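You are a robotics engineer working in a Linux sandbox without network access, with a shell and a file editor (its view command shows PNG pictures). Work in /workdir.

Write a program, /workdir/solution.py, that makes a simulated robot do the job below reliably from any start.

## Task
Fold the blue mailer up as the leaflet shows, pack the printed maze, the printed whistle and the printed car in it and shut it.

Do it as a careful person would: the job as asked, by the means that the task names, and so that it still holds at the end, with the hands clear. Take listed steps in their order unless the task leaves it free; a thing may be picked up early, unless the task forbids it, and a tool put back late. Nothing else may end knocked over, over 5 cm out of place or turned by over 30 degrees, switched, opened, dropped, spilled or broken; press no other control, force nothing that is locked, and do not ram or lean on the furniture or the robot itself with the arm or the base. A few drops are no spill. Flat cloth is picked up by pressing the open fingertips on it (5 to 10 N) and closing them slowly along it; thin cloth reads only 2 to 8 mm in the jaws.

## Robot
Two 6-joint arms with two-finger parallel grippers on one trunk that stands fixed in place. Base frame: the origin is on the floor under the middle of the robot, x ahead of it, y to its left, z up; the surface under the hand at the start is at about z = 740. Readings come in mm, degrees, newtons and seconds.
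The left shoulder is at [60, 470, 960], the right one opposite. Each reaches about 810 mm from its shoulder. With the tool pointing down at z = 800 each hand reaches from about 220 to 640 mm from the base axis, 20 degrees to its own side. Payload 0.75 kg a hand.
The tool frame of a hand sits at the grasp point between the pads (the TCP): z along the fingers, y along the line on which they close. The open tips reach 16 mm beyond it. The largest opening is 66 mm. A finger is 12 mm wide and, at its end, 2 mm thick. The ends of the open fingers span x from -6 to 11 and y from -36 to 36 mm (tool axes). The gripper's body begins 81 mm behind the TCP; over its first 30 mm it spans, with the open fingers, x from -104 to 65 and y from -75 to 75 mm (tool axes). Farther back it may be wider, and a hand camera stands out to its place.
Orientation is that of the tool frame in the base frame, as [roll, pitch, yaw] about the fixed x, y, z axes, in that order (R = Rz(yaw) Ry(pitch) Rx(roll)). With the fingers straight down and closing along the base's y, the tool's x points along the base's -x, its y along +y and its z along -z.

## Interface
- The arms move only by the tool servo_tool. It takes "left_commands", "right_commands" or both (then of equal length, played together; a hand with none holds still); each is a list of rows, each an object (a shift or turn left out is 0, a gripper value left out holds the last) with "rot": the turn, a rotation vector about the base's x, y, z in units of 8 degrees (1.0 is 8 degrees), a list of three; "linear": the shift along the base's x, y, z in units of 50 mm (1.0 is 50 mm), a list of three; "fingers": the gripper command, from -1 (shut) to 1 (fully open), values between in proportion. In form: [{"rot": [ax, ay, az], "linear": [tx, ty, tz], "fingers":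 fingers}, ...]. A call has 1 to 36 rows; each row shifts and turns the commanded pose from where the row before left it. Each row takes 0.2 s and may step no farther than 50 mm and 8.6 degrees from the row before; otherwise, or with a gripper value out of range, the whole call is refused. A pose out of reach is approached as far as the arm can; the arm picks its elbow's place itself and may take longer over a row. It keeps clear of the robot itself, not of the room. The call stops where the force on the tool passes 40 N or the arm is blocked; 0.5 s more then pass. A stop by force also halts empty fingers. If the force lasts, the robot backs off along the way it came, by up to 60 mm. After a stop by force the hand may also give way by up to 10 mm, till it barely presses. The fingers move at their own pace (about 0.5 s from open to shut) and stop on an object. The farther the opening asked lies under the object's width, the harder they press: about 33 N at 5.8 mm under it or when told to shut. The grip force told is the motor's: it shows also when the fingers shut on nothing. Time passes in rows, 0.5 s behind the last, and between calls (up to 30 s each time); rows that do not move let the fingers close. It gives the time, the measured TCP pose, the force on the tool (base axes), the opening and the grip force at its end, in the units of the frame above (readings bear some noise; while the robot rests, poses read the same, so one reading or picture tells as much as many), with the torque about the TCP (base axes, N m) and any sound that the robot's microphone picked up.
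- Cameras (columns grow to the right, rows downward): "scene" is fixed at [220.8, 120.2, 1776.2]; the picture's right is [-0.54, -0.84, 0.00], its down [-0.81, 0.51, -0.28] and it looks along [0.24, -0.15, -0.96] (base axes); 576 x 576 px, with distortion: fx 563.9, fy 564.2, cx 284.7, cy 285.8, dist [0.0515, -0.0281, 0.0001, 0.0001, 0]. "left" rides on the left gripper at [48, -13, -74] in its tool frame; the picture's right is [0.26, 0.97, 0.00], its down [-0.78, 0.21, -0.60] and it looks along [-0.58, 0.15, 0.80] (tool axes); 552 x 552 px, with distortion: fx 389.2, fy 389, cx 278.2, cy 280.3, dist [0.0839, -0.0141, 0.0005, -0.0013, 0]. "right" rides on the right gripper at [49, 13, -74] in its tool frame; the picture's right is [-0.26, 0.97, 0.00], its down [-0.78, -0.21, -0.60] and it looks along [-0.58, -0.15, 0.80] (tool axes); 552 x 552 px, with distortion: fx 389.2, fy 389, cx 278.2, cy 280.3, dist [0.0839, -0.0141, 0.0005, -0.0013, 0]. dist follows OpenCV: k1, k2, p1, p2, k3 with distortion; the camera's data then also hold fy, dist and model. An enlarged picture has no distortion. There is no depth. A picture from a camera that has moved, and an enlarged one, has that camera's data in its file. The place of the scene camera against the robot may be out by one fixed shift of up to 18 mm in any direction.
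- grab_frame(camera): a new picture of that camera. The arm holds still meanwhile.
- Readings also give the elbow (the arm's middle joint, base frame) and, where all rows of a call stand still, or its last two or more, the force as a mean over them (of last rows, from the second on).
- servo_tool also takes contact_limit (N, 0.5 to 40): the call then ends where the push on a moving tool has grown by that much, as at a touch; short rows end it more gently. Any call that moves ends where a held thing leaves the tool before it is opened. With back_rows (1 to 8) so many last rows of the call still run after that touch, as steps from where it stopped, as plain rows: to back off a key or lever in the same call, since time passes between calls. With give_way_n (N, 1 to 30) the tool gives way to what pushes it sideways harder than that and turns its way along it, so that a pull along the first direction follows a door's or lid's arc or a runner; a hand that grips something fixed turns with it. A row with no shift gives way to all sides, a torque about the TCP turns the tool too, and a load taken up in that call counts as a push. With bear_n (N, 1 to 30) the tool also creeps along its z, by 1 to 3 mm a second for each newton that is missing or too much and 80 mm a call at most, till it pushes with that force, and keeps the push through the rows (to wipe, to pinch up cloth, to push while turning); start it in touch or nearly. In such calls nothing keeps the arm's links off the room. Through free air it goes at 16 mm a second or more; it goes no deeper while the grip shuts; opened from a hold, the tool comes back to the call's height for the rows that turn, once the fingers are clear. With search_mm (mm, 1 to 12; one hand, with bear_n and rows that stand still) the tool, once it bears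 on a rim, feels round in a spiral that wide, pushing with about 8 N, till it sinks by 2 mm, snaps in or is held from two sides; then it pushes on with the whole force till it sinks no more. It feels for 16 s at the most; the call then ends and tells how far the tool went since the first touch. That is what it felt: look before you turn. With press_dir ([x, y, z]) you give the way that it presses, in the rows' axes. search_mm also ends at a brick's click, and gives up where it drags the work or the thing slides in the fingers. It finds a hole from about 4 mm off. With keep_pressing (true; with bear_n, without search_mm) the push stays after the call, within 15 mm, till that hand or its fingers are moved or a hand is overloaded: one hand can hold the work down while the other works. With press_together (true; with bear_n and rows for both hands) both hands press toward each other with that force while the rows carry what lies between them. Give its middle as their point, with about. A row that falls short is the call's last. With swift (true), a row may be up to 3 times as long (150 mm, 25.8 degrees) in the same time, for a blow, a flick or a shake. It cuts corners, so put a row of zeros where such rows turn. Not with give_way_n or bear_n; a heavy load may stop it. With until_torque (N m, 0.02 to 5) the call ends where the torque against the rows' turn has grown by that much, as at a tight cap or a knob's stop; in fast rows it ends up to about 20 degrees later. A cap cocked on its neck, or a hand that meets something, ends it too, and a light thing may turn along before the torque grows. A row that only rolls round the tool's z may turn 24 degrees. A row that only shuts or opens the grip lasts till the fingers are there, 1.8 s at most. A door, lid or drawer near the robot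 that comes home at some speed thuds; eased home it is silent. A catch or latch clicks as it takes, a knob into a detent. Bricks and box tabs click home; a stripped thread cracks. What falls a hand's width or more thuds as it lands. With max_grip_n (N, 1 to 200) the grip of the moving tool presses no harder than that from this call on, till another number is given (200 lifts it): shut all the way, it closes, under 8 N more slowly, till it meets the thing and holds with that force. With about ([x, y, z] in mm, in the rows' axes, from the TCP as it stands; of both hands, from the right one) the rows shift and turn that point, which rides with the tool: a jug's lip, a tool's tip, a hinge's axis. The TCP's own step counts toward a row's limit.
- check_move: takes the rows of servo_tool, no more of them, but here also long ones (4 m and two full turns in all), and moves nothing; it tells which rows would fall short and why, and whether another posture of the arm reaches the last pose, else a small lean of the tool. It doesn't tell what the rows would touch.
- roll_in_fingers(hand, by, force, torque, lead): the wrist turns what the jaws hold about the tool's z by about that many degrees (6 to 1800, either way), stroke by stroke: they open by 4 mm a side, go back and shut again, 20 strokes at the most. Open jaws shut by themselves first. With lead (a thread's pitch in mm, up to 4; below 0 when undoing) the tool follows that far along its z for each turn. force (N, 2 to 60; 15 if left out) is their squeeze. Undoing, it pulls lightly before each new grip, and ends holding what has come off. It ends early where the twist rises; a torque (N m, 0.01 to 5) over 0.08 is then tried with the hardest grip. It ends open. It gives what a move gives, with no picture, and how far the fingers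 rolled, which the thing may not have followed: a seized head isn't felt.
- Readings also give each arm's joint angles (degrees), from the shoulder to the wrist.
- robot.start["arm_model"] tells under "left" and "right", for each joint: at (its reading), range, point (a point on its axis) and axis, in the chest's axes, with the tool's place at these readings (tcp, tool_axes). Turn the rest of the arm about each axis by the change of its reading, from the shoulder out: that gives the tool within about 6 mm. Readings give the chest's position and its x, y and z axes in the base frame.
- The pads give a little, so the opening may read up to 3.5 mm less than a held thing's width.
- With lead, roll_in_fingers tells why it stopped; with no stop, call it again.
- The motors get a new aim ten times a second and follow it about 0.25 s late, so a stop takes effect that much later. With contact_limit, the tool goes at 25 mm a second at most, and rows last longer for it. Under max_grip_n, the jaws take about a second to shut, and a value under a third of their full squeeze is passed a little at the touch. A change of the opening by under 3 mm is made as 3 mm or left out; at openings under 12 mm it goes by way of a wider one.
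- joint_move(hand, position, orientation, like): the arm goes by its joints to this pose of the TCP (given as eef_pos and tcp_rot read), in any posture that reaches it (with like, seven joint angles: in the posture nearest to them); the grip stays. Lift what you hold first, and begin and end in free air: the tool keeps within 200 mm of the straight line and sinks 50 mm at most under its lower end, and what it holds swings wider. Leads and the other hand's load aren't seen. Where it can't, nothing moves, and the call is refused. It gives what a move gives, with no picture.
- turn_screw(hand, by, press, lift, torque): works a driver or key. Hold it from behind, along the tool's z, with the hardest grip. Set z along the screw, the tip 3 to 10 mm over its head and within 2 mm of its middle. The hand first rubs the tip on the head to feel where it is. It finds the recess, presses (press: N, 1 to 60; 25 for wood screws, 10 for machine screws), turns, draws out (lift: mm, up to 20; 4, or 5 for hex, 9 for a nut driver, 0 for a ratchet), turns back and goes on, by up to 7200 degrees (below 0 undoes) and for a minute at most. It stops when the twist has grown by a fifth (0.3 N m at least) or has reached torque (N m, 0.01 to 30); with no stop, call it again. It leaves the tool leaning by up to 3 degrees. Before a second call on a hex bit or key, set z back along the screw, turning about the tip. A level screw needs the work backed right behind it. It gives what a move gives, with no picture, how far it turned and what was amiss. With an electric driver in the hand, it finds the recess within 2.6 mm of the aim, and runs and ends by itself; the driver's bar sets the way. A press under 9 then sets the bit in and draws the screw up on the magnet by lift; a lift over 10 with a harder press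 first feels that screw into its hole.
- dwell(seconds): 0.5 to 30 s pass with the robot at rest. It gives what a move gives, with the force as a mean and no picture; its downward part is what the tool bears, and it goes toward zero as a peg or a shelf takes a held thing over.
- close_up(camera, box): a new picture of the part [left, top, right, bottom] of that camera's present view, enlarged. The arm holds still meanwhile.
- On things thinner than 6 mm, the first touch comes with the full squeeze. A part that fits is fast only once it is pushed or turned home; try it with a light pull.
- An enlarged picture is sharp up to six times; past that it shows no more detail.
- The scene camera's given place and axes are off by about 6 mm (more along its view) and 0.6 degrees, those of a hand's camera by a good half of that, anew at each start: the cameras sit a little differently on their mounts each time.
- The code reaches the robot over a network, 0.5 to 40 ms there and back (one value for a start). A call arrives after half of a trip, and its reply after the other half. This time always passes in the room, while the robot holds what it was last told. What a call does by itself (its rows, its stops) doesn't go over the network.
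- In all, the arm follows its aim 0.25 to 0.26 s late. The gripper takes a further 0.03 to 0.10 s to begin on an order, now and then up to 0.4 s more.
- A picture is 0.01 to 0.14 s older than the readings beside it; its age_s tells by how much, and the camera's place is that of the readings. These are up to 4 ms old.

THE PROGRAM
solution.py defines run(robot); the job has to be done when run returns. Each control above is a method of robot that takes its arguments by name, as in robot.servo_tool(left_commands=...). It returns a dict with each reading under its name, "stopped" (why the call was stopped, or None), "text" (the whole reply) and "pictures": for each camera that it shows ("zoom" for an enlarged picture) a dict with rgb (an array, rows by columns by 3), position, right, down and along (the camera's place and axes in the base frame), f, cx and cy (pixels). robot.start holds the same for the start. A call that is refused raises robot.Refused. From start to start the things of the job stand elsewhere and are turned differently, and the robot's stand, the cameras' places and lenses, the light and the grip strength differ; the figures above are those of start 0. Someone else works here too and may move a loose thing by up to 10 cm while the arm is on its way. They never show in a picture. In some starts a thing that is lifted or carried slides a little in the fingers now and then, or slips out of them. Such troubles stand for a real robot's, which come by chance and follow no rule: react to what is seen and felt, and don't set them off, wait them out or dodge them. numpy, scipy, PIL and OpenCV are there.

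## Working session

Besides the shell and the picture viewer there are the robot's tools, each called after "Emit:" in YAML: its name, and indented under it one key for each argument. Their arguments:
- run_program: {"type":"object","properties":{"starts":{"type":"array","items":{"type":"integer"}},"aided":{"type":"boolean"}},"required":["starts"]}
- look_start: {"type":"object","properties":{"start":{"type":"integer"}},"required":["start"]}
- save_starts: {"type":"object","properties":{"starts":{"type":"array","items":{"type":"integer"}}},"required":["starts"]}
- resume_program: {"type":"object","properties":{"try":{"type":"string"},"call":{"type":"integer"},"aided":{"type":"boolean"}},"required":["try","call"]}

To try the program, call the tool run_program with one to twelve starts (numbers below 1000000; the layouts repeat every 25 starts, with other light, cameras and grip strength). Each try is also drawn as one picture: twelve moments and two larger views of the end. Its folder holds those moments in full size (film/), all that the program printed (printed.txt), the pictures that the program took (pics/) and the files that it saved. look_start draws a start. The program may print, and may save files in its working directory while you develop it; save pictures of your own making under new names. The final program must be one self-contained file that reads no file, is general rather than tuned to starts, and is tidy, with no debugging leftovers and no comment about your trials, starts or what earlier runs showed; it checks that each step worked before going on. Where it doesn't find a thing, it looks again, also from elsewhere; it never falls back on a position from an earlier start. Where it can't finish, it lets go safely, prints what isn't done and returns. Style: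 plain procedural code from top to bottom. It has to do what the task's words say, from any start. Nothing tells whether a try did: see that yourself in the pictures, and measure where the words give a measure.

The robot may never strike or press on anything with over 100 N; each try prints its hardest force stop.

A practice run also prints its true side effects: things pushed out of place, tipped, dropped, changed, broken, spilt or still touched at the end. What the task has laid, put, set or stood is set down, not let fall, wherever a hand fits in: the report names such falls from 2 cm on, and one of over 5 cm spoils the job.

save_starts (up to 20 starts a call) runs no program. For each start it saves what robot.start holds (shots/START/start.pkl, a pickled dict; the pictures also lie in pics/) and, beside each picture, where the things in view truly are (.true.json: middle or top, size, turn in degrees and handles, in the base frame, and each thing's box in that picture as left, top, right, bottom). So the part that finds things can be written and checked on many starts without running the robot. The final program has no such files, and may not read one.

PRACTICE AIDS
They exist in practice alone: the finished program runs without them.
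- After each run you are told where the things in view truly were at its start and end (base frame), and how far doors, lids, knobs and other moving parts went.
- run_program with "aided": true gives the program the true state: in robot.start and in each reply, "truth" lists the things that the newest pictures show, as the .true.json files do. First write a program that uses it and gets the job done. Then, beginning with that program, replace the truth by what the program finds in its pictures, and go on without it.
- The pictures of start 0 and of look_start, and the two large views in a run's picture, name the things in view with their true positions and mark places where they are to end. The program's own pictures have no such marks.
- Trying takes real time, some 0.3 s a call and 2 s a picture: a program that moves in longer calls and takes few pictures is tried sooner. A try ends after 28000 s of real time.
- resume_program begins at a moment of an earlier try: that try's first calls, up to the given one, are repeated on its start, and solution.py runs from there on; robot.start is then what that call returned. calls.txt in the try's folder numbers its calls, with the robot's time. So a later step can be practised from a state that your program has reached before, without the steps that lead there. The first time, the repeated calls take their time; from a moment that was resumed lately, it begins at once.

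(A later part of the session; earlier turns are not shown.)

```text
truly, parts that move: blue mailer back wall turns from 90 (shut) to 0 (open) degrees: -0 at the start, -0.1 to 92.3 on the way, 90.8 at the end; blue mailer right back ear turns from 90 (shut) to 0 (open) degrees: 0 at the start, -23.5 to 152.3 on the way, 89.5 at the end; blue mailer right outer wall turns from 90 (shut) to 0 (open) degrees: -0 at the start, -0.1 to 90.4 on the way, 89.6 at the end; blue mailer lid turns from 90 (shut) to 0 (open) degrees: -0 at the start, -3.9 to 91.5 on the way, 91.5 at the end; blue mailer left back ear turns from 90 (shut) to 0 (open) degrees: 0 at the start, -23.5 to 154.5 on the way, 90.1 at the end; blue mailer front wall turns from 90 (shut) to 0 (open) degrees: 0 at the start, 0 to 148.4 on the way, 89.4 at the end; blue mailer left outer wall turns from 90 (shut) to 0 (open) degrees: -0 at the start, -0.2 to 90.4 on the way, 89.6 at the end; blue mailer right wall top turns from 90 (shut) to 0 (open) degrees: 0 at the start, -0.4 to 99.5 on the way, 91.5 at the end
The mailer is folded, packed and shut.

start 32530: the program ran to its end; ended at 1580 s after 656 calls; force stops 0; side effects: none; picture: runs/103_start32530/film.png
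truly, at the start (base frame, mm): blue mailer middle [297.0, -59.0, 741.0], turned -75.0 degrees; printed maze middle [422.0, 209.0, 748.0], turned -171.0 degrees; blue mailer inside top [301.0, -58.0, 743.0], turned -75.0 degrees; printed whistle middle [569.0, 135.0, 748.0], turned -95.0 degrees; printed car middle [546.0, 261.0, 749.0], turned 171.0 degrees; transfer tape middle [285.0, 280.0, 750.0], turned -99.0 degrees; blue mailer left back ear middle [355.0, 76.0, 741.0], turned to 0.0 degrees (shut 90.0, open 0.0); blue mailer left lid wing middle [446.0, 90.0, 741.0], turned to 0.0 degrees (shut 90.0, open 0.0); blue mailer left inner wall middle [247.0, 132.0, 741.0], turned to 0.0 degrees (shut 90.0, open 0.0); blue mailer front wall middle [209.0, -82.0, 741.0], turned to 0.0 degrees (shut 90.0, open 0.0); blue mailer left wall top middle [256.0, 98.0, 741.0], turned to 0.0 degrees (shut 90.0, open 0.0); blue mailer left outer wall middle [265.0, 63.0, 741.0], turned to -0.0 degrees (shut 90.0, open 0.0); blue mailer back wall middle [386.0, -36.0, 741.0], turned to -0.0 degrees (shut 90.0, open 0.0); blue mailer right outer wall middle [329.0, -181.0, 741.0], turned to -0.0 degrees (shut 90.0, open 0.0); blue mailer right front ear middle [239.0, -194.0, 741.0], turned to -0.0 degrees (shut 90.0, open 0.0); blue mailer left front ear middle [180.0, 31.0, 741.0], turned to -0.0 degrees (shut 90.0, open 0.0)
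truly, at the end (base frame, mm): blue mailer middle [388.0, -14.0, 741.0], turned -91.0 degrees; printed maze middle [401.0, -11.0, 751.0], turned 179.0 degrees; blue mailer inside top [392.0, -14.0, 743.0], turned -91.0 degrees; printed whistle middle [398.0, 46.0, 751.0], turned 164.0 degrees; printed car middle [403.0, -68.0, 752.0], turned 180.0 degrees; transfer tape middle [285.0, 280.0, 750.0], turned -99.0 degrees; blue mailer right wall top middle [387.0, -105.0, 806.0], turned to 92.6 degrees (shut 90.0, open 0.0); blue mailer right outer wall middle [387.0, -108.0, 774.0], turned to 89.6 degrees (shut 90.0, open 0.0); blue mailer right inner wall middle [387.0, -101.0, 774.0], turned to 86.8 degrees (shut 90.0, open 0.0); blue mailer right lid wing middle [388.0, -93.0, 780.0], turned to 97.5 degrees (shut 90.0, open 0.0); blue mailer left wall top middle [390.0, 76.0, 806.0], turned to 91.6 degrees (shut 90.0, open 0.0); blue mailer left outer wall middle [390.0, 79.0, 774.0], turned to 89.6 degrees (shut 90.0, open 0.0); blue mailer left front ear middle [357.0, 76.0, 773.0], turned to 89.5 degrees (shut 90.0, open 0.0); blue mailer left inner wall middle [390.0, 72.0, 774.0], turned to 87.7 degrees (shut 90.0, open 0.0); blue mailer left lid wing middle [390.0, 65.0, 780.0], turned to 96.1 degrees (shut 90.0, open 0.0); blue mailer lid middle [389.0, -14.0, 804.0], turned to 91.4 degrees (shut 90.0, open 0.0)
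truly, parts that move: blue mailer left back ear turns from 90 (shut) to 0 (open) degrees: 0 at the start, -23.4 to 150.4 on the way, 89.5 at the end; blue mailer left lid wing turns from 90 (shut) to 0 (open) degrees: 0 at the start, 0 to 160.6 on the way, 96.1 at the end; blue mailer left inner wall turns from 90 (shut) to 0 (open) degrees: 0 at the start, 0 to 109.6 on the way, 87.7 at the end; blue mailer front wall turns from 90 (shut) to 0 (open) degrees: 0 at the start, 0 to 149 on the way, 89.4 at the end; blue mailer left wall top turns from 90 (shut) to 0 (open) degrees: 0 at the start, -0.4 to 99.4 on the way, 91.6 at the end; blue mailer left outer wall turns from 90 (shut) to 0 (open) degrees: -0 at the start, -0.2 to 90.4 on the way, 89.6 at the end; blue mailer back wall turns from 90 (shut) to 0 (open) degrees: -0 at the start, -0.1 to 139.6 on the way, 90.9 at the end; blue mailer right outer wall turns from 90 (shut) to 0 (open) degrees: -0 at the start, -0.1 to 90.4 on the way, 89.6 at the end
The mailer is folded, packed and shut.

start 33581: the program ran to its end; ended at 1617 s after 674 calls; force stops 0; side effects: none; picture: runs/103_start33581/film.png
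truly, at the start (base frame, mm): blue mailer middle [362.0, -75.0, 741.0], turned -75.0 degrees; printed maze middle [507.0, 213.0, 748.0], turned 158.0 degrees; blue mailer inside top [366.0, -74.0, 743.0], turned -75.0 degrees; printed whistle middle [639.0, 206.0, 748.0], turned -71.0 degrees; printed car middle [526.0, 291.0, 749.0], turned 162.0 degrees; blue mailer front wall middle [274.0, -99.0, 741.0], turned to 0.0 degrees (shut 90.0, open 0.0); blue mailer left inner wall middle [309.0, 115.0, 741.0], turned to 0.0 degrees (shut 90.0, open 0.0); blue mailer left front ear middle [244.0, 13.0, 741.0], turned to -0.0 degrees (shut 90.0, open 0.0); blue mailer left wall top middle [319.0, 81.0, 741.0], turned to 0.0 degrees (shut 90.0, open 0.0); blue mailer left outer wall middle [328.0, 46.0, 741.0], turned to -0.0 degrees (shut 90.0, open 0.0); transfer tape middle [285.0, 330.0, 750.0], turned -99.0 degrees; blue mailer right front ear middle [306.0, -211.0, 741.0], turned to -0.0 degrees (shut 90.0, open 0.0); blue mailer left back ear middle [418.0, 61.0, 741.0], turned to 0.0 degrees (shut 90.0, open 0.0); blue mailer right outer wall middle [396.0, -197.0, 741.0], turned to -0.0 degrees (shut 90.0, open 0.0); blue mailer back wall middle [450.0, -51.0, 741.0], turned to -0.0 degrees (shut 90.0, open 0.0); blue mailer right wall top middle [405.0, -231.0, 741.0], turned to 0.0 degrees (shut 90.0, open 0.0)
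truly, at the end (base frame, mm): blue mailer middle [394.0, -18.0, 741.0], turned -91.0 degrees; printed maze middle [406.0, -13.0, 751.0], turned 88.0 degrees; blue mailer inside top [398.0, -18.0, 743.0], turned -91.0 degrees; printed whistle middle [410.0, 35.0, 751.0], turned -18.0 degrees; printed car middle [404.0, -70.0, 752.0], turned -180.0 degrees; transfer tape middle [285.0, 330.0, 750.0], turned -99.0 degrees; blue mailer right wall top middle [393.0, -108.0, 806.0], turned to 91.6 degrees (shut 90.0, open 0.0); blue mailer right outer wall middle [393.0, -112.0, 774.0], turned to 89.6 degrees (shut 90.0, open 0.0); blue mailer right inner wall middle [393.0, -104.0, 774.0], turned to 87.7 degrees (shut 90.0, open 0.0); blue mailer right lid wing middle [394.0, -99.0, 780.0], turned to 93.7 degrees (shut 90.0, open 0.0); blue mailer left wall top middle [396.0, 72.0, 806.0], turned to 91.8 degrees (shut 90.0, open 0.0); blue mailer left outer wall middle [396.0, 75.0, 774.0], turned to 89.6 degrees (shut 90.0, open 0.0); blue mailer left front ear middle [363.0, 73.0, 773.0], turned to 89.5 degrees (shut 90.0, open 0.0); blue mailer left inner wall middle [396.0, 68.0, 774.0], turned to 87.6 degrees (shut 90.0, open 0.0); blue mailer left lid wing middle [396.0, 62.0, 780.0], turned to 95.4 degrees (shut 90.0, open 0.0); blue mailer lid middle [395.0, -18.0, 804.0], turned to 91.2 degrees (shut 90.0, open 0.0)
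truly, parts that move: blue mailer front wall turns from 90 (shut) to 0 (open) degrees: 0 at the start, 0 to 149.3 on the way, 89.2 at the end; blue mailer left inner wall turns from 90 (shut) to 0 (open) degrees: 0 at the start, 0 to 110 on the way, 87.6 at the end; blue mailer left front ear turns from 90 (shut) to 0 (open) degrees: -0 at the start, -31.9 to 151.1 on the way, 89.5 at the end; blue mailer left wall top turns from 90 (shut) to 0 (open) degrees: 0 at the start, -0.4 to 98.2 on the way, 91.8 at the end; blue mailer left outer wall turns from 90 (shut) to 0 (open) degrees: -0 at the start, -0.2 to 90.4 on the way, 89.6 at the end; blue mailer right front ear turns from 90 (shut) to 0 (open) degrees: -0 at the start, -31.9 to 152.8 on the way, 89.5 at the end; blue mailer left back ear turns from 90 (shut) to 0 (open) degrees: 0 at the start, -23.9 to 152.5 on the way, 89.5 at the end; blue mailer right outer wall turns from 90 (shut) to 0 (open) degrees: -0 at the start, -0.1 to 90.4 on the way, 89.6 at the end
The mailer is folded, packed and shut.

start 34632: the program ran to its end; ended at 1561 s after 652 calls; force stops 0; side effects: none; picture: runs/103_start34632/film.png
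truly, at the start (base frame, mm): blue mailer middle [344.0, -62.0, 741.0], turned -112.0 degrees; printed maze middle [308.0, 250.0, 748.0], turned -179.0 degrees; blue mailer inside top [348.0, -63.0, 743.0], turned -112.0 degrees; printed whistle middle [528.0, 73.0, 748.0], turned -91.0 degrees; printed car middle [467.0, 213.0, 749.0], turned -170.0 degrees; blue mailer left inner wall middle [420.0, 120.0, 741.0], turned to 0.0 degrees (shut 90.0, open 0.0); transfer tape middle [285.0, 330.0, 750.0], turned -99.0 degrees; blue mailer left wall top middle [406.0, 88.0, 741.0], turned to 0.0 degrees (shut 90.0, open 0.0); blue mailer left front ear middle [305.0, 80.0, 741.0], turned to -0.0 degrees (shut 90.0, open 0.0); blue mailer left outer wall middle [392.0, 55.0, 741.0], turned to -0.0 degrees (shut 90.0, open 0.0); blue mailer left back ear middle [472.0, 11.0, 741.0], turned to 0.0 degrees (shut 90.0, open 0.0); blue mailer front wall middle [260.0, -27.0, 741.0], turned to 0.0 degrees (shut 90.0, open 0.0); blue mailer right front ear middle [217.0, -135.0, 741.0], turned to -0.0 degrees (shut 90.0, open 0.0); blue mailer right outer wall middle [296.0, -178.0, 741.0], turned to -0.0 degrees (shut 90.0, open 0.0); blue mailer back wall middle [429.0, -97.0, 741.0], turned to -0.0 degrees (shut 90.0, open 0.0); blue mailer right wall top middle [282.0, -211.0, 741.0], turned to 0.0 degrees (shut 90.0, open 0.0)
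truly, at the end (base frame, mm): blue mailer middle [397.0, -14.0, 741.0], turned -90.0 degrees; printed maze middle [412.0, -12.0, 751.0], turned 178.0 degrees; blue mailer inside top [401.0, -14.0, 743.0], turned -90.0 degrees; printed whistle middle [418.0, 35.0, 751.0], turned -18.0 degrees; printed car middle [411.0, -68.0, 752.0], turned -180.0 degrees; transfer tape middle [285.0, 330.0, 750.0], turned -99.0 degrees; blue mailer right wall top middle [397.0, -104.0, 806.0], turned to 91.5 degrees (shut 90.0, open 0.0); blue mailer right outer wall middle [397.0, -107.0, 774.0], turned to 89.6 degrees (shut 90.0, open 0.0); blue mailer right inner wall middle [397.0, -100.0, 774.0], turned to 87.8 degrees (shut 90.0, open 0.0); blue mailer right lid wing middle [398.0, -93.0, 780.0], turned to 95.8 degrees (shut 90.0, open 0.0); blue mailer left wall top middle [398.0, 76.0, 807.0], turned to 88.4 degrees (shut 90.0, open 0.0); blue mailer left outer wall middle [398.0, 80.0, 774.0], turned to 89.6 degrees (shut 90.0, open 0.0); blue mailer left inner wall middle [398.0, 73.0, 775.0], turned to 90.9 degrees (shut 90.0, open 0.0); blue mailer left lid wing middle [398.0, 65.0, 780.0], turned to 97.5 degrees (shut 90.0, open 0.0); blue mailer lid middle [398.0, -14.0, 804.0], turned to 91.2 degrees (shut 90.0, open 0.0); blue mailer front wall middle [338.0, -13.0, 774.0], turned to 89.3 degrees (shut 90.0, open 0.0)
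truly, parts that move: blue mailer left inner wall turns from 90 (shut) to 0 (open) degrees: 0 at the start, 0 to 109.4 on the way, 90.9 at the end; blue mailer left wall top turns from 90 (shut) to 0 (open) degrees: 0 at the start, -0.4 to 99.4 on the way, 88.4 at the end; blue mailer left front ear turns from 90 (shut) to 0 (open) degrees: -0 at the start, -29.9 to 153.7 on the way, 89.6 at the end; blue mailer left outer wall turns from 90 (shut) to 0 (open) degrees: -0 at the start, -0.2 to 90.4 on the way, 89.6 at the end; blue mailer left back ear turns from 90 (shut) to 0 (open) degrees: 0 at the start, -27.8 to 153.4 on the way, 90 at the end; blue mailer front wall turns from 90 (shut) to 0 (open) degrees: 0 at the start, 0 to 148.9 on the way, 89.3 at the end; blue mailer right front ear turns from 90 (shut) to 0 (open) degrees: -0 at the start, -29.9 to 155.9 on the way, 89.5 at the end; blue mailer right outer wall turns from 90 (shut) to 0 (open) degrees: -0 at the start, -0.1 to 90.4 on the way, 89.6 at the end
The mailer is folded, packed and shut.

start 35683: the program ran to its end; ended at 1578 s after 654 calls; force stops 0; side effects: none; picture: runs/103_start35683/film.png
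truly, at the start (base frame, mm): blue mailer middle [362.0, -28.0, 741.0], turned -52.0 degrees; printed maze middle [298.0, 242.0, 748.0], turned -149.0 degrees; blue mailer inside top [365.0, -25.0, 743.0], turned -52.0 degrees; printed whistle middle [643.0, 206.0, 748.0], turned -44.0 degrees; printed car middle [457.0, 259.0, 749.0], turned -139.0 degrees; blue mailer front wall middle [290.0, -84.0, 741.0], turned to 0.0 degrees (shut 90.0, open 0.0); blue mailer left front ear middle [219.0, 8.0, 741.0], turned to -0.0 degrees (shut 90.0, open 0.0); blue mailer left outer wall middle [284.0, 72.0, 741.0], turned to -0.0 degrees (shut 90.0, open 0.0); blue mailer left wall top middle [262.0, 100.0, 741.0], turned to 0.0 degrees (shut 90.0, open 0.0); blue mailer left inner wall middle [241.0, 128.0, 741.0], turned to 0.0 degrees (shut 90.0, open 0.0); blue mailer left back ear middle [362.0, 119.0, 741.0], turned to 0.0 degrees (shut 90.0, open 0.0); blue mailer back wall middle [434.0, 29.0, 741.0], turned to -0.0 degrees (shut 90.0, open 0.0); blue mailer right front ear middle [362.0, -175.0, 741.0], turned to -0.0 degrees (shut 90.0, open 0.0); transfer tape middle [285.0, 330.0, 750.0], turned -99.0 degrees; blue mailer right outer wall middle [439.0, -127.0, 741.0], turned to -0.0 degrees (shut 90.0, open 0.0); blue mailer right back ear middle [504.0, -64.0, 741.0], turned to 0.0 degrees (shut 90.0, open 0.0)
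truly, at the end (base frame, mm): blue mailer middle [387.0, -19.0, 741.0], turned -90.0 degrees; printed maze middle [402.0, -16.0, 751.0], turned 179.0 degrees; blue mailer inside top [391.0, -19.0, 743.0], turned -90.0 degrees; printed whistle middle [406.0, 32.0, 751.0], turned -19.0 degrees; printed car middle [401.0, -71.0, 752.0], turned -179.0 degrees; transfer tape middle [285.0, 330.0, 750.0], turned -99.0 degrees; blue mailer right wall top middle [387.0, -109.0, 806.0], turned to 92.6 degrees (shut 90.0, open 0.0); blue mailer right outer wall middle [387.0, -113.0, 774.0], turned to 89.6 degrees (shut 90.0, open 0.0); blue mailer right inner wall middle [387.0, -106.0, 774.0], turned to 86.7 degrees (shut 90.0, open 0.0); blue mailer right lid wing middle [388.0, -99.0, 780.0], turned to 94.9 degrees (shut 90.0, open 0.0); blue mailer left wall top middle [388.0, 71.0, 807.0], turned to 85.2 degrees (shut 90.0, open 0.0); blue mailer left outer wall middle [388.0, 74.0, 774.0], turned to 89.6 degrees (shut 90.0, open 0.0); blue mailer left front ear middle [355.0, 71.0, 773.0], turned to 89.5 degrees (shut 90.0, open 0.0); blue mailer left inner wall middle [388.0, 67.0, 775.0], turned to 94.1 degrees (shut 90.0, open 0.0); blue mailer left lid wing middle [388.0, 61.0, 780.0], turned to 94.9 degrees (shut 90.0, open 0.0); blue mailer lid middle [388.0, -19.0, 804.0], turned to 91.2 degrees (shut 90.0, open 0.0)
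truly, parts that move: blue mailer front wall turns from 90 (shut) to 0 (open) degrees: 0 at the start, 0 to 150.5 on the way, 89.2 at the end; blue mailer left front ear turns from 90 (shut) to 0 (open) degrees: -0 at the start, -36.9 to 150.6 on the way, 89.5 at the end; blue mailer left outer wall turns from 90 (shut) to 0 (open) degrees: -0 at the start, -0.3 to 90.4 on the way, 89.6 at the end; blue mailer left wall top turns from 90 (shut) to 0 (open) degrees: 0 at the start, -0.6 to 99.2 on the way, 85.2 at the end; blue mailer left inner wall turns from 90 (shut) to 0 (open) degrees: 0 at the start, 0 to 109.5 on the way, 94.1 at the end; blue mailer left back ear turns from 90 (shut) to 0 (open) degrees: 0 at the start, -25.1 to 151.3 on the way, 89.5 at the end; blue mailer back wall turns from 90 (shut) to 0 (open) degrees: -0 at the start, -0.1 to 139.8 on the way, 91.1 at the end; blue mailer right front ear turns from 90 (shut) to 0 (open) degrees: -0 at the start, -36.9 to 152.4 on the way, 89.5 at the end
The mailer is folded, packed and shut.

start 36734: the program ran to its end; ended at 1571 s after 661 calls; force stops 0; side effects: none; picture: runs/103_start36734/film.png
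truly, at the start (base frame, mm): blue mailer middle [314.0, -104.0, 741.0], turned -69.0 degrees; printed maze middle [513.0, 267.0, 748.0], turned -174.0 degrees; blue mailer inside top [318.0, -102.0, 743.0], turned -69.0 degrees; printed whistle middle [623.0, 76.0, 748.0], turned -42.0 degrees; printed car middle [412.0, 225.0, 749.0], turned -132.0 degrees; transfer tape middle [285.0, 230.0, 750.0], turned -99.0 degrees; blue mailer left lid wing middle [447.0, 60.0, 741.0], turned to 0.0 degrees (shut 90.0, open 0.0); blue mailer left back ear middle [357.0, 37.0, 741.0], turned to 0.0 degrees (shut 90.0, open 0.0); blue mailer left inner wall middle [244.0, 81.0, 741.0], turned to 0.0 degrees (shut 90.0, open 0.0); blue mailer front wall middle [228.0, -136.0, 741.0], turned to 0.0 degrees (shut 90.0, open 0.0); blue mailer left wall top middle [257.0, 48.0, 741.0], turned to 0.0 degrees (shut 90.0, open 0.0); blue mailer left outer wall middle [269.0, 14.0, 741.0], turned to -0.0 degrees (shut 90.0, open 0.0); blue mailer left front ear middle [189.0, -26.0, 741.0], turned to -0.0 degrees (shut 90.0, open 0.0); blue mailer back wall middle [400.0, -71.0, 741.0], turned to -0.0 degrees (shut 90.0, open 0.0); blue mailer right outer wall middle [358.0, -221.0, 741.0], turned to -0.0 degrees (shut 90.0, open 0.0); blue mailer right front ear middle [270.0, -244.0, 741.0], turned to -0.0 degrees (shut 90.0, open 0.0)
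truly, at the end (base frame, mm): blue mailer middle [390.0, -14.0, 741.0], turned -90.0 degrees; printed maze middle [406.0, -11.0, 751.0], turned 179.0 degrees; blue mailer inside top [394.0, -14.0, 743.0], turned -90.0 degrees; printed whistle middle [400.0, 47.0, 751.0], turned 166.0 degrees; printed car middle [406.0, -68.0, 752.0], turned 180.0 degrees; transfer tape middle [285.0, 230.0, 750.0], turned -99.0 degrees; blue mailer right wall top middle [391.0, -104.0, 806.0], turned to 91.7 degrees (shut 90.0, open 0.0); blue mailer right outer wall middle [391.0, -107.0, 774.0], turned to 89.6 degrees (shut 90.0, open 0.0); blue mailer right inner wall middle [391.0, -100.0, 774.0], turned to 87.6 degrees (shut 90.0, open 0.0); blue mailer right lid wing middle [391.0, -93.0, 780.0], turned to 97.8 degrees (shut 90.0, open 0.0); blue mailer left wall top middle [390.0, 76.0, 806.0], turned to 92.8 degrees (shut 90.0, open 0.0); blue mailer left outer wall middle [390.0, 80.0, 774.0], turned to 89.6 degrees (shut 90.0, open 0.0); blue mailer left front ear middle [357.0, 76.0, 773.0], turned to 89.5 degrees (shut 90.0, open 0.0); blue mailer left inner wall middle [390.0, 72.0, 774.0], turned to 86.6 degrees (shut 90.0, open 0.0); blue mailer left lid wing middle [391.0, 65.0, 780.0], turned to 98.4 degrees (shut 90.0, open 0.0); blue mailer lid middle [391.0, -14.0, 804.0], turned to 91.2 degrees (shut 90.0, open 0.0)
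truly, parts that move: blue mailer left lid wing turns from 90 (shut) to 0 (open) degrees: 0 at the start, 0 to 164.3 on the way, 98.4 at the end; blue mailer left back ear turns from 90 (shut) to 0 (open) degrees: 0 at the start, -22.4 to 154.1 on the way, 89.5 at the end; blue mailer left inner wall turns from 90 (shut) to 0 (open) degrees: 0 at the start, 0 to 109.3 on the way, 86.6 at the end; blue mailer front wall turns from 90 (shut) to 0 (open) degrees: 0 at the start, 0 to 148.8 on the way, 89.2 at the end; blue mailer left wall top turns from 90 (shut) to 0 (open) degrees: 0 at the start, -0.4 to 99.2 on the way, 92.8 at the end; blue mailer left outer wall turns from 90 (shut) to 0 (open) degrees: -0 at the start, -0.2 to 90.4 on the way, 89.6 at the end; blue mailer left front ear turns from 90 (shut) to 0 (open) degrees: -0 at the start, -29.7 to 154.3 on the way, 89.5 at the end; blue mailer back wall turns from 90 (shut) to 0 (open) degrees: -0 at the start, -0.1 to 139.8 on the way, 91.1 at the end
The mailer is folded, packed and shut.

start 37785: the program ran to its end; ended at 1572 s after 660 calls; force stops 0; side effects: none; picture: runs/103_start37785/film.png
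truly, at the start (base frame, mm): blue mailer middle [342.0, -88.0, 741.0], turned -102.0 degrees; printed maze middle [323.0, 220.0, 748.0], turned 169.0 degrees; blue mailer inside top [346.0, -89.0, 743.0], turned -102.0 degrees; printed whistle middle [500.0, 135.0, 748.0], turned -52.0 degrees; printed car middle [460.0, 279.0, 749.0], turned -128.0 degrees; blue mailer right outer wall middle [316.0, -211.0, 741.0], turned to -0.0 degrees (shut 90.0, open 0.0); blue mailer front wall middle [253.0, -69.0, 741.0], turned to 0.0 degrees (shut 90.0, open 0.0); blue mailer back wall middle [432.0, -107.0, 741.0], turned to -0.0 degrees (shut 90.0, open 0.0); blue mailer right front ear middle [230.0, -183.0, 741.0], turned to -0.0 degrees (shut 90.0, open 0.0); blue mailer right back ear middle [406.0, -220.0, 741.0], turned to 0.0 degrees (shut 90.0, open 0.0); blue mailer right wall top middle [308.0, -246.0, 741.0], turned to 0.0 degrees (shut 90.0, open 0.0); blue mailer left outer wall middle [369.0, 35.0, 741.0], turned to -0.0 degrees (shut 90.0, open 0.0); blue mailer right inner wall middle [301.0, -281.0, 741.0], turned to 0.0 degrees (shut 90.0, open 0.0); blue mailer left front ear middle [278.0, 45.0, 741.0], turned to -0.0 degrees (shut 90.0, open 0.0); blue mailer left back ear middle [455.0, 7.0, 741.0], turned to 0.0 degrees (shut 90.0, open 0.0); blue mailer lid middle [520.0, -126.0, 741.0], turned to -0.0 degrees (shut 90.0, open 0.0)
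truly, at the end (base frame, mm): blue mailer middle [395.0, -16.0, 741.0], turned -91.0 degrees; printed maze middle [413.0, -12.0, 751.0], turned 178.0 degrees; blue mailer inside top [399.0, -16.0, 743.0], turned -91.0 degrees; printed whistle middle [413.0, 34.0, 751.0], turned -22.0 degrees; printed car middle [409.0, -68.0, 752.0], turned -179.0 degrees; transfer tape middle [285.0, 330.0, 750.0], turned -99.0 degrees; blue mailer right wall top middle [393.0, -106.0, 806.0], turned to 92.8 degrees (shut 90.0, open 0.0); blue mailer right outer wall middle [393.0, -110.0, 774.0], turned to 89.6 degrees (shut 90.0, open 0.0); blue mailer right inner wall middle [394.0, -103.0, 774.0], turned to 86.5 degrees (shut 90.0, open 0.0); blue mailer right lid wing middle [395.0, -96.0, 780.0], turned to 94.5 degrees (shut 90.0, open 0.0); blue mailer left wall top middle [397.0, 74.0, 807.0], turned to 90.3 degrees (shut 90.0, open 0.0); blue mailer left outer wall middle [397.0, 77.0, 774.0], turned to 89.6 degrees (shut 90.0, open 0.0); blue mailer left front ear middle [364.0, 75.0, 773.0], turned to 89.5 degrees (shut 90.0, open 0.0); blue mailer left lid wing middle [398.0, 64.0, 780.0], turned to 94.6 degrees (shut 90.0, open 0.0); blue mailer lid middle [396.0, -16.0, 804.0], turned to 91.3 degrees (shut 90.0, open 0.0); blue mailer front wall middle [336.0, -15.0, 774.0], turned to 89.4 degrees (shut 90.0, open 0.0)
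truly, parts that move: blue mailer right outer wall turns from 90 (shut) to 0 (open) degrees: -0 at the start, -0.1 to 90.4 on the way, 89.6 at the end; blue mailer front wall turns from 90 (shut) to 0 (open) degrees: 0 at the start, 0 to 148.6 on the way, 89.4 at the end; blue mailer back wall turns from 90 (shut) to 0 (open) degrees: -0 at the start, -0.1 to 139.8 on the way, 91 at the end; blue mailer right front ear turns from 90 (shut) to 0 (open) degrees: -0 at the start, -28.6 to 153.7 on the way, 89.5 at the end; blue mailer right back ear turns from 90 (shut) to 0 (open) degrees: 0 at the start, -24.9 to 148.7 on the way, 89.5 at the end; blue mailer right wall top turns from 90 (shut) to 0 (open) degrees: 0 at the start, 0 to 99.6 on the way, 92.8 at the end; blue mailer left outer wall turns from 90 (shut) to 0 (open) degrees: -0 at the start, -0.2 to 90.4 on the way, 89.6 at the end; blue mailer right inner wall turns from 90 (shut) to 0 (open) degrees: 0 at the start, -0.1 to 108.7 on the way, 86.5 at the end
The mailer is folded, packed and shut.

start 38836: the program ran to its end; ended at 1535 s after 636 calls; force stops 0; side effects: none; picture: runs/103_start38836/film.png
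truly, at the start (base frame, mm): blue mailer middle [308.0, -82.0, 741.0], turned -84.0 degrees; printed maze middle [320.0, 250.0, 748.0], turned 166.0 degrees; blue mailer inside top [312.0, -82.0, 743.0], turned -84.0 degrees; printed whistle middle [442.0, 162.0, 748.0], turned -54.0 degrees; printed car middle [444.0, 268.0, 749.0], turned -165.0 degrees; transfer tape middle [235.0, 280.0, 750.0], turned -99.0 degrees; blue mailer front wall middle [217.0, -92.0, 741.0], turned to 0.0 degrees (shut 90.0, open 0.0); blue mailer left outer wall middle [295.0, 43.0, 741.0], turned to -0.0 degrees (shut 90.0, open 0.0); blue mailer left front ear middle [207.0, 24.0, 741.0], turned to -0.0 degrees (shut 90.0, open 0.0); blue mailer back wall middle [399.0, -73.0, 741.0], turned to -0.0 degrees (shut 90.0, open 0.0); blue mailer left wall top middle [292.0, 79.0, 741.0], turned to 0.0 degrees (shut 90.0, open 0.0); blue mailer left inner wall middle [288.0, 114.0, 741.0], turned to 0.0 degrees (shut 90.0, open 0.0); blue mailer left back ear middle [386.0, 42.0, 741.0], turned to 0.0 degrees (shut 90.0, open 0.0); blue mailer right outer wall middle [321.0, -208.0, 741.0], turned to -0.0 degrees (shut 90.0, open 0.0); blue mailer right front ear middle [230.0, -207.0, 741.0], turned to -0.0 degrees (shut 90.0, open 0.0); blue mailer right back ear middle [409.0, -189.0, 741.0], turned to 0.0 degrees (shut 90.0, open 0.0)
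truly, at the end (base frame, mm): blue mailer middle [392.0, -17.0, 741.0], turned -89.0 degrees; printed maze middle [407.0, -13.0, 751.0], turned 179.0 degrees; blue mailer inside top [396.0, -17.0, 743.0], turned -89.0 degrees; printed whistle middle [410.0, 36.0, 751.0], turned -17.0 degrees; printed car middle [410.0, -70.0, 752.0], turned -179.0 degrees; transfer tape middle [235.0, 280.0, 750.0], turned -99.0 degrees; blue mailer right wall top middle [394.0, -107.0, 807.0], turned to 90.2 degrees (shut 90.0, open 0.0); blue mailer right outer wall middle [395.0, -110.0, 774.0], turned to 89.6 degrees (shut 90.0, open 0.0); blue mailer right inner wall middle [394.0, -103.0, 774.0], turned to 89.2 degrees (shut 90.0, open 0.0); blue mailer right lid wing middle [395.0, -95.0, 780.0], turned to 97.9 degrees (shut 90.0, open 0.0); blue mailer left wall top middle [390.0, 73.0, 807.0], turned to 90.1 degrees (shut 90.0, open 0.0); blue mailer left outer wall middle [390.0, 77.0, 774.0], turned to 89.6 degrees (shut 90.0, open 0.0); blue mailer left front ear middle [357.0, 73.0, 773.0], turned to 89.5 degrees (shut 90.0, open 0.0); blue mailer left lid wing middle [391.0, 62.0, 780.0], turned to 97.1 degrees (shut 90.0, open 0.0); blue mailer lid middle [393.0, -17.0, 804.0], turned to 91.2 degrees (shut 90.0, open 0.0); tape tray middle [655.0, 280.0, 754.0], turned 168.0 degrees
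truly, parts that move: blue mailer front wall turns from 90 (shut) to 0 (open) degrees: 0 at the start, 0 to 148.4 on the way, 89.2 at the end; blue mailer left outer wall turns from 90 (shut) to 0 (open) degrees: -0 at the start, -0.2 to 90.4 on the way, 89.6 at the end; blue mailer left front ear turns from 90 (shut) to 0 (open) degrees: -0 at the start, -27.8 to 154.7 on the way, 89.5 at the end; blue mailer back wall turns from 90 (shut) to 0 (open) degrees: -0 at the start, -0.1 to 92.3 on the way, 91.1 at the end; blue mailer left wall top turns from 90 (shut) to 0 (open) degrees: 0 at the start, -0.5 to 99.4 on the way, 90.1 at the end; blue mailer left inner wall turns from 90 (shut) to 0 (open) degrees: 0 at the start, 0 to 109.3 on the way, 89.3 at the end; blue mailer left back ear turns from 90 (shut) to 0 (open) degrees: 0 at the start, -26 to 153 on the way, 89.5 at the end; blue mailer right outer wall turns from 90 (shut) to 0 (open) degrees: -0 at the start, -0.1 to 90.4 on the way, 89.6 at the end
The mailer is folded, packed and shut.

start 39887: the program ran to its end; ended at 980 s after 378 calls; force stops 0; side effects: none; picture: runs/103_start39887/film.png
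truly, at the start (base frame, mm): blue mailer middle [303.0, -90.0, 741.0], turned -52.0 degrees; printed maze middle [410.0, 249.0, 748.0], turned -173.0 degrees; blue mailer inside top [306.0, -88.0, 743.0], turned -52.0 degrees; printed whistle middle [606.0, 103.0, 748.0], turned -78.0 degrees; printed car middle [505.0, 205.0, 749.0], turned 166.0 degrees; transfer tape middle [285.0, 230.0, 750.0], turned -99.0 degrees; blue mailer left lid wing middle [380.0, 106.0, 741.0], turned to 0.0 degrees (shut 90.0, open 0.0); blue mailer back wall middle [375.0, -33.0, 741.0], turned to -0.0 degrees (shut 90.0, open 0.0); blue mailer right outer wall middle [381.0, -189.0, 741.0], turned to -0.0 degrees (shut 90.0, open 0.0); blue mailer left back ear middle [301.0, 57.0, 741.0], turned to 0.0 degrees (shut 90.0, open 0.0); blue mailer front wall middle [231.0, -147.0, 741.0], turned to 0.0 degrees (shut 90.0, open 0.0); blue mailer right back ear middle [446.0, -126.0, 741.0], turned to 0.0 degrees (shut 90.0, open 0.0); blue mailer right wall top middle [403.0, -217.0, 741.0], turned to 0.0 degrees (shut 90.0, open 0.0); blue mailer right front ear middle [304.0, -237.0, 741.0], turned to -0.0 degrees (shut 90.0, open 0.0); blue mailer left outer wall middle [225.0, 8.0, 741.0], turned to -0.0 degrees (shut 90.0, open 0.0); blue mailer tuck flap middle [513.0, 76.0, 741.0], turned to -0.0 degrees (shut 90.0, open 0.0)
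truly, at the end (base frame, mm): blue mailer middle [296.0, -102.0, 742.0], turned -92.0 degrees; printed maze middle [376.0, 343.0, 748.0], turned -155.0 degrees; blue mailer inside top [300.0, -102.0, 743.0], turned -92.0 degrees; printed whistle middle [549.0, 343.0, 748.0], turned 10.0 degrees; printed car middle [457.0, 343.0, 749.0], turned -155.0 degrees; blue mailer right inner wall middle [289.0, -299.0, 742.0], turned to -0.1 degrees (shut 90.0, open 0.0); blue mailer right wall top middle [290.0, -264.0, 742.0], turned to -0.1 degrees (shut 90.0, open 0.0); transfer tape middle [285.0, 230.0, 750.0], turned -99.0 degrees; blue mailer right back ear middle [382.0, -221.0, 742.0], turned to 0.0 degrees (shut 90.0, open 0.0); blue mailer right outer wall middle [291.0, -228.0, 742.0], turned to 0.1 degrees (shut 90.0, open 0.0); blue mailer right lid wing middle [474.0, -204.0, 761.0], turned to 54.6 degrees (shut 90.0, open 0.0); blue mailer right front ear middle [202.0, -215.0, 742.0], turned to 0.0 degrees (shut 90.0, open 0.0); blue mailer back wall middle [388.0, -105.0, 741.0], turned to -0.0 degrees (shut 90.0, open 0.0); blue mailer left inner wall middle [303.0, 95.0, 742.0], turned to -0.0 degrees (shut 90.0, open 0.0); blue mailer lid middle [477.0, -109.0, 742.0], turned to 0.1 degrees (shut 90.0, open 0.0); blue mailer left wall top middle [302.0, 60.0, 742.0], turned to -0.1 degrees (shut 90.0, open 0.0)
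truly, parts that move: blue mailer left lid wing turns from 90 (shut) to 0 (open) degrees: 0 at the start, 0 to 0.4 on the way, 0.4 at the end; blue mailer back wall turns from 90 (shut) to 0 (open) degrees: -0 at the start, -0.1 to 2.2 on the way, -0 at the end; blue mailer right outer wall turns from 90 (shut) to 0 (open) degrees: -0 at the start, -0 to 0.2 on the way, 0.1 at the end; blue mailer left back ear turns from 90 (shut) to 0 (open) degrees: 0 at the start, -0.1 to 0.2 on the way, 0 at the end; blue mailer front wall turns from 90 (shut) to 0 (open) degrees: 0 at the start, 0 to 0.1 on the way, 0.1 at the end; blue mailer right back ear turns from 90 (shut) to 0 (open) degrees: 0 at the start, -0.1 to 0 on the way, 0 at the end; blue mailer right wall top turns from 90 (shut) to 0 (open) degrees: 0 at the start, -0.1 to 0 on the way, -0.1 at the end; blue mailer right front ear turns from 90 (shut) to 0 (open) degrees: -0 at the start, -0 to -0 on the way, 0 at the end
Stopped because the back wall could not be raised. Not done: start the back wall, raise the back wall, raise the front wall, fold the right ears in, fold the left ears in, roll the left side in, roll the right side in, pack the toys, fold the flaps of the lid, shut the lid

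start 40938: the program ran to its end; ended at 1620 s after 685 calls; force stops 0; side effects: none; picture: runs/103_start40938/film.png
truly, at the start (base frame, mm): blue mailer middle [238.0, -60.0, 741.0], turned -107.0 degrees; printed maze middle [374.0, 218.0, 748.0], turned -160.0 degrees; blue mailer inside top [242.0, -61.0, 743.0], turned -107.0 degrees; printed whistle middle [515.0, 20.0, 748.0], turned -36.0 degrees; printed car middle [468.0, 289.0, 749.0], turned 177.0 degrees; blue mailer back wall middle [326.0, -86.0, 741.0], turned to -0.0 degrees (shut 90.0, open 0.0); blue mailer left back ear middle [358.0, 26.0, 741.0], turned to 0.0 degrees (shut 90.0, open 0.0); blue mailer left outer wall middle [274.0, 61.0, 741.0], turned to -0.0 degrees (shut 90.0, open 0.0); blue mailer front wall middle [151.0, -34.0, 741.0], turned to 0.0 degrees (shut 90.0, open 0.0); blue mailer left wall top middle [284.0, 95.0, 741.0], turned to 0.0 degrees (shut 90.0, open 0.0); blue mailer lid middle [412.0, -111.0, 741.0], turned to -0.0 degrees (shut 90.0, open 0.0); blue mailer right back ear middle [292.0, -197.0, 741.0], turned to 0.0 degrees (shut 90.0, open 0.0); blue mailer left front ear middle [185.0, 77.0, 741.0], turned to -0.0 degrees (shut 90.0, open 0.0); blue mailer right outer wall middle [202.0, -181.0, 741.0], turned to -0.0 degrees (shut 90.0, open 0.0); blue mailer left lid wing middle [443.0, -10.0, 741.0], turned to 0.0 degrees (shut 90.0, open 0.0); blue mailer left inner wall middle [294.0, 129.0, 741.0], turned to 0.0 degrees (shut 90.0, open 0.0)
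truly, at the end (base frame, mm): blue mailer middle [392.0, -12.0, 741.0], turned -90.0 degrees; printed maze middle [409.0, -10.0, 751.0], turned 179.0 degrees; blue mailer inside top [396.0, -12.0, 743.0], turned -90.0 degrees; printed whistle middle [412.0, 37.0, 751.0], turned -19.0 degrees; printed car middle [408.0, -66.0, 752.0], turned -179.0 degrees; transfer tape middle [235.0, 280.0, 750.0], turned -99.0 degrees; blue mailer right wall top middle [393.0, -102.0, 807.0], turned to 86.6 degrees (shut 90.0, open 0.0); blue mailer right outer wall middle [393.0, -105.0, 774.0], turned to 89.6 degrees (shut 90.0, open 0.0); blue mailer right inner wall middle [393.0, -98.0, 775.0], turned to 92.7 degrees (shut 90.0, open 0.0); blue mailer right lid wing middle [394.0, -90.0, 780.0], turned to 98.2 degrees (shut 90.0, open 0.0); blue mailer left wall top middle [392.0, 78.0, 806.0], turned to 90.8 degrees (shut 90.0, open 0.0); blue mailer left outer wall middle [392.0, 82.0, 774.0], turned to 89.6 degrees (shut 90.0, open 0.0); blue mailer left front ear middle [359.0, 78.0, 773.0], turned to 89.5 degrees (shut 90.0, open 0.0); blue mailer left lid wing middle [393.0, 68.0, 780.0], turned to 95.5 degrees (shut 90.0, open 0.0); blue mailer lid middle [393.0, -12.0, 804.0], turned to 91.1 degrees (shut 90.0, open 0.0); tape tray middle [655.0, 280.0, 754.0], turned 168.0 degrees
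truly, parts that move: blue mailer back wall turns from 90 (shut) to 0 (open) degrees: -0 at the start, -0.1 to 139.5 on the way, 91.2 at the end; blue mailer left back ear turns from 90 (shut) to 0 (open) degrees: 0 at the start, -23.1 to 152.5 on the way, 89.5 at the end; blue mailer left outer wall turns from 90 (shut) to 0 (open) degrees: -0 at the start, -0.2 to 90.4 on the way, 89.6 at the end; blue mailer front wall turns from 90 (shut) to 0 (open) degrees: 0 at the start, 0 to 147.5 on the way, 89.2 at the end; blue mailer left wall top turns from 90 (shut) to 0 (open) degrees: 0 at the start, -0.4 to 99.4 on the way, 90.8 at the end; blue mailer lid turns from 90 (shut) to 0 (open) degrees: -0 at the start, -4 to 91.1 on the way, 91.1 at the end; blue mailer right back ear turns from 90 (shut) to 0 (open) degrees: 0 at the start, -23.1 to 152 on the way, 89.5 at the end; blue mailer left front ear turns from 90 (shut) to 0 (open) degrees: -0 at the start, -26.5 to 149.6 on the way, 89.5 at the end
The mailer is folded, packed and shut.
```

```bash
cd /workdir && ls && cmp solution.py sol_103.py && ls runs/103_start39887 && tail -40 runs/103_start39887/printed.txt && sed -n '/^def behind_lid/,/^def /p;/^def lift_lid/,/^def /p;/^def pry_wing/,/^def /p' src/4_fold.py && sed -n '/^def start_back_wall/,/^def /p' src/6_main.py
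```

```text
__pycache__
arm.py
b.sh
cal_3.pkl
cal_6.pkl
cal_zero.pkl
coll.py
dev.py
exp
head.py
kin.py
lib0.py
mk.sh
model.py
o.sh
pics
res.sh
runs
shots
sol_093.py
sol_099.py
sol_103.py
solution.py
src
start0
tools
view
calls.txt
film
film.png
pics
printed.txt
solution.py
Stopped because the back wall could not be raised. Not done: start the back wall, raise the back wall, raise the front wall, fold the right ears in, fold the left ears in, roll the left side in, roll the right side in, pack the toys, fold the flaps of the lid, shut the lid
def pry_wing():
    """Raise the edge of the right wing, so that a finger can get under the lid."""
    hold('left', 'lid')
    pry('right', 'right wing', (195, WING_W, 0), V, 56.5, (8, 0, 180), 42, 10)


def behind_lid(angle, w, radius=130, slope=25, offset=0):
def behind_lid(angle, w, radius=130, slope=25, offset=0):
    """The open right hand from the side, its lower finger on the outer face of the back wall and lid."""
    def along(a):
        return cos(a) * U + sin(a) * Z

    rolled = min(angle, 92)
    z = cos(slope) * V - sin(slope) * Z
    y = unit(along(rolled + 90) - z * (along(rolled + 90) @ z))
    x = np.cross(y, z) * -np.sign(np.cross(y, z) @ along(rolled))
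    finger = np.array([WALL_U, -w, CARD / 2]) + radius * along(angle) + (offset - 2) * along(angle + 90)
    return S.box @ pose(axes(z, x), finger + OPEN / 2 * y)


def lift_lid():
def lift_lid():
    """Reach under the raised wing and bend the back wall half way up, so that the lid clears the leaflet."""
    hold('left', 'floor')
    fly('right', behind_lid(0, 165, slope=33, offset=50), OPEN)
    go('right', [behind_lid(0, 160, slope=33, offset=10)], 12)
    go('right', [behind_lid(angle, w, slope=slope, offset=offset) for angle, w, slope, offset in (
        (0, 135, 33, 8), (0, 115, 33, 7), (4, 105, 33, 0), (8, 95, 33, -3), (14, 85, 28, -6))], 4)
    go('right', [behind_lid(angle, 75) for angle in sweep(14, 90, 5)], 10)
    dwell(15)
    go('right', [behind_lid(angle, 75) for angle in (75, 60, 45)] + [behind_lid(43, 180)], 12)
    S.angles['back'] = 45


def next_peak(name, first, aim):
def start_back_wall():
    def action():
        if S.angles['right wing'] > 14:
            lift_lid()
        else:
            pry_wing()

    work('the back wall could not be raised', bent('back', 28), action, 'right',
         {'back': (0, 70), 'right wing': (-5, 45)}, tries=12)
    bring_to(WORK_PLACE)


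def raise_back_wall():
```

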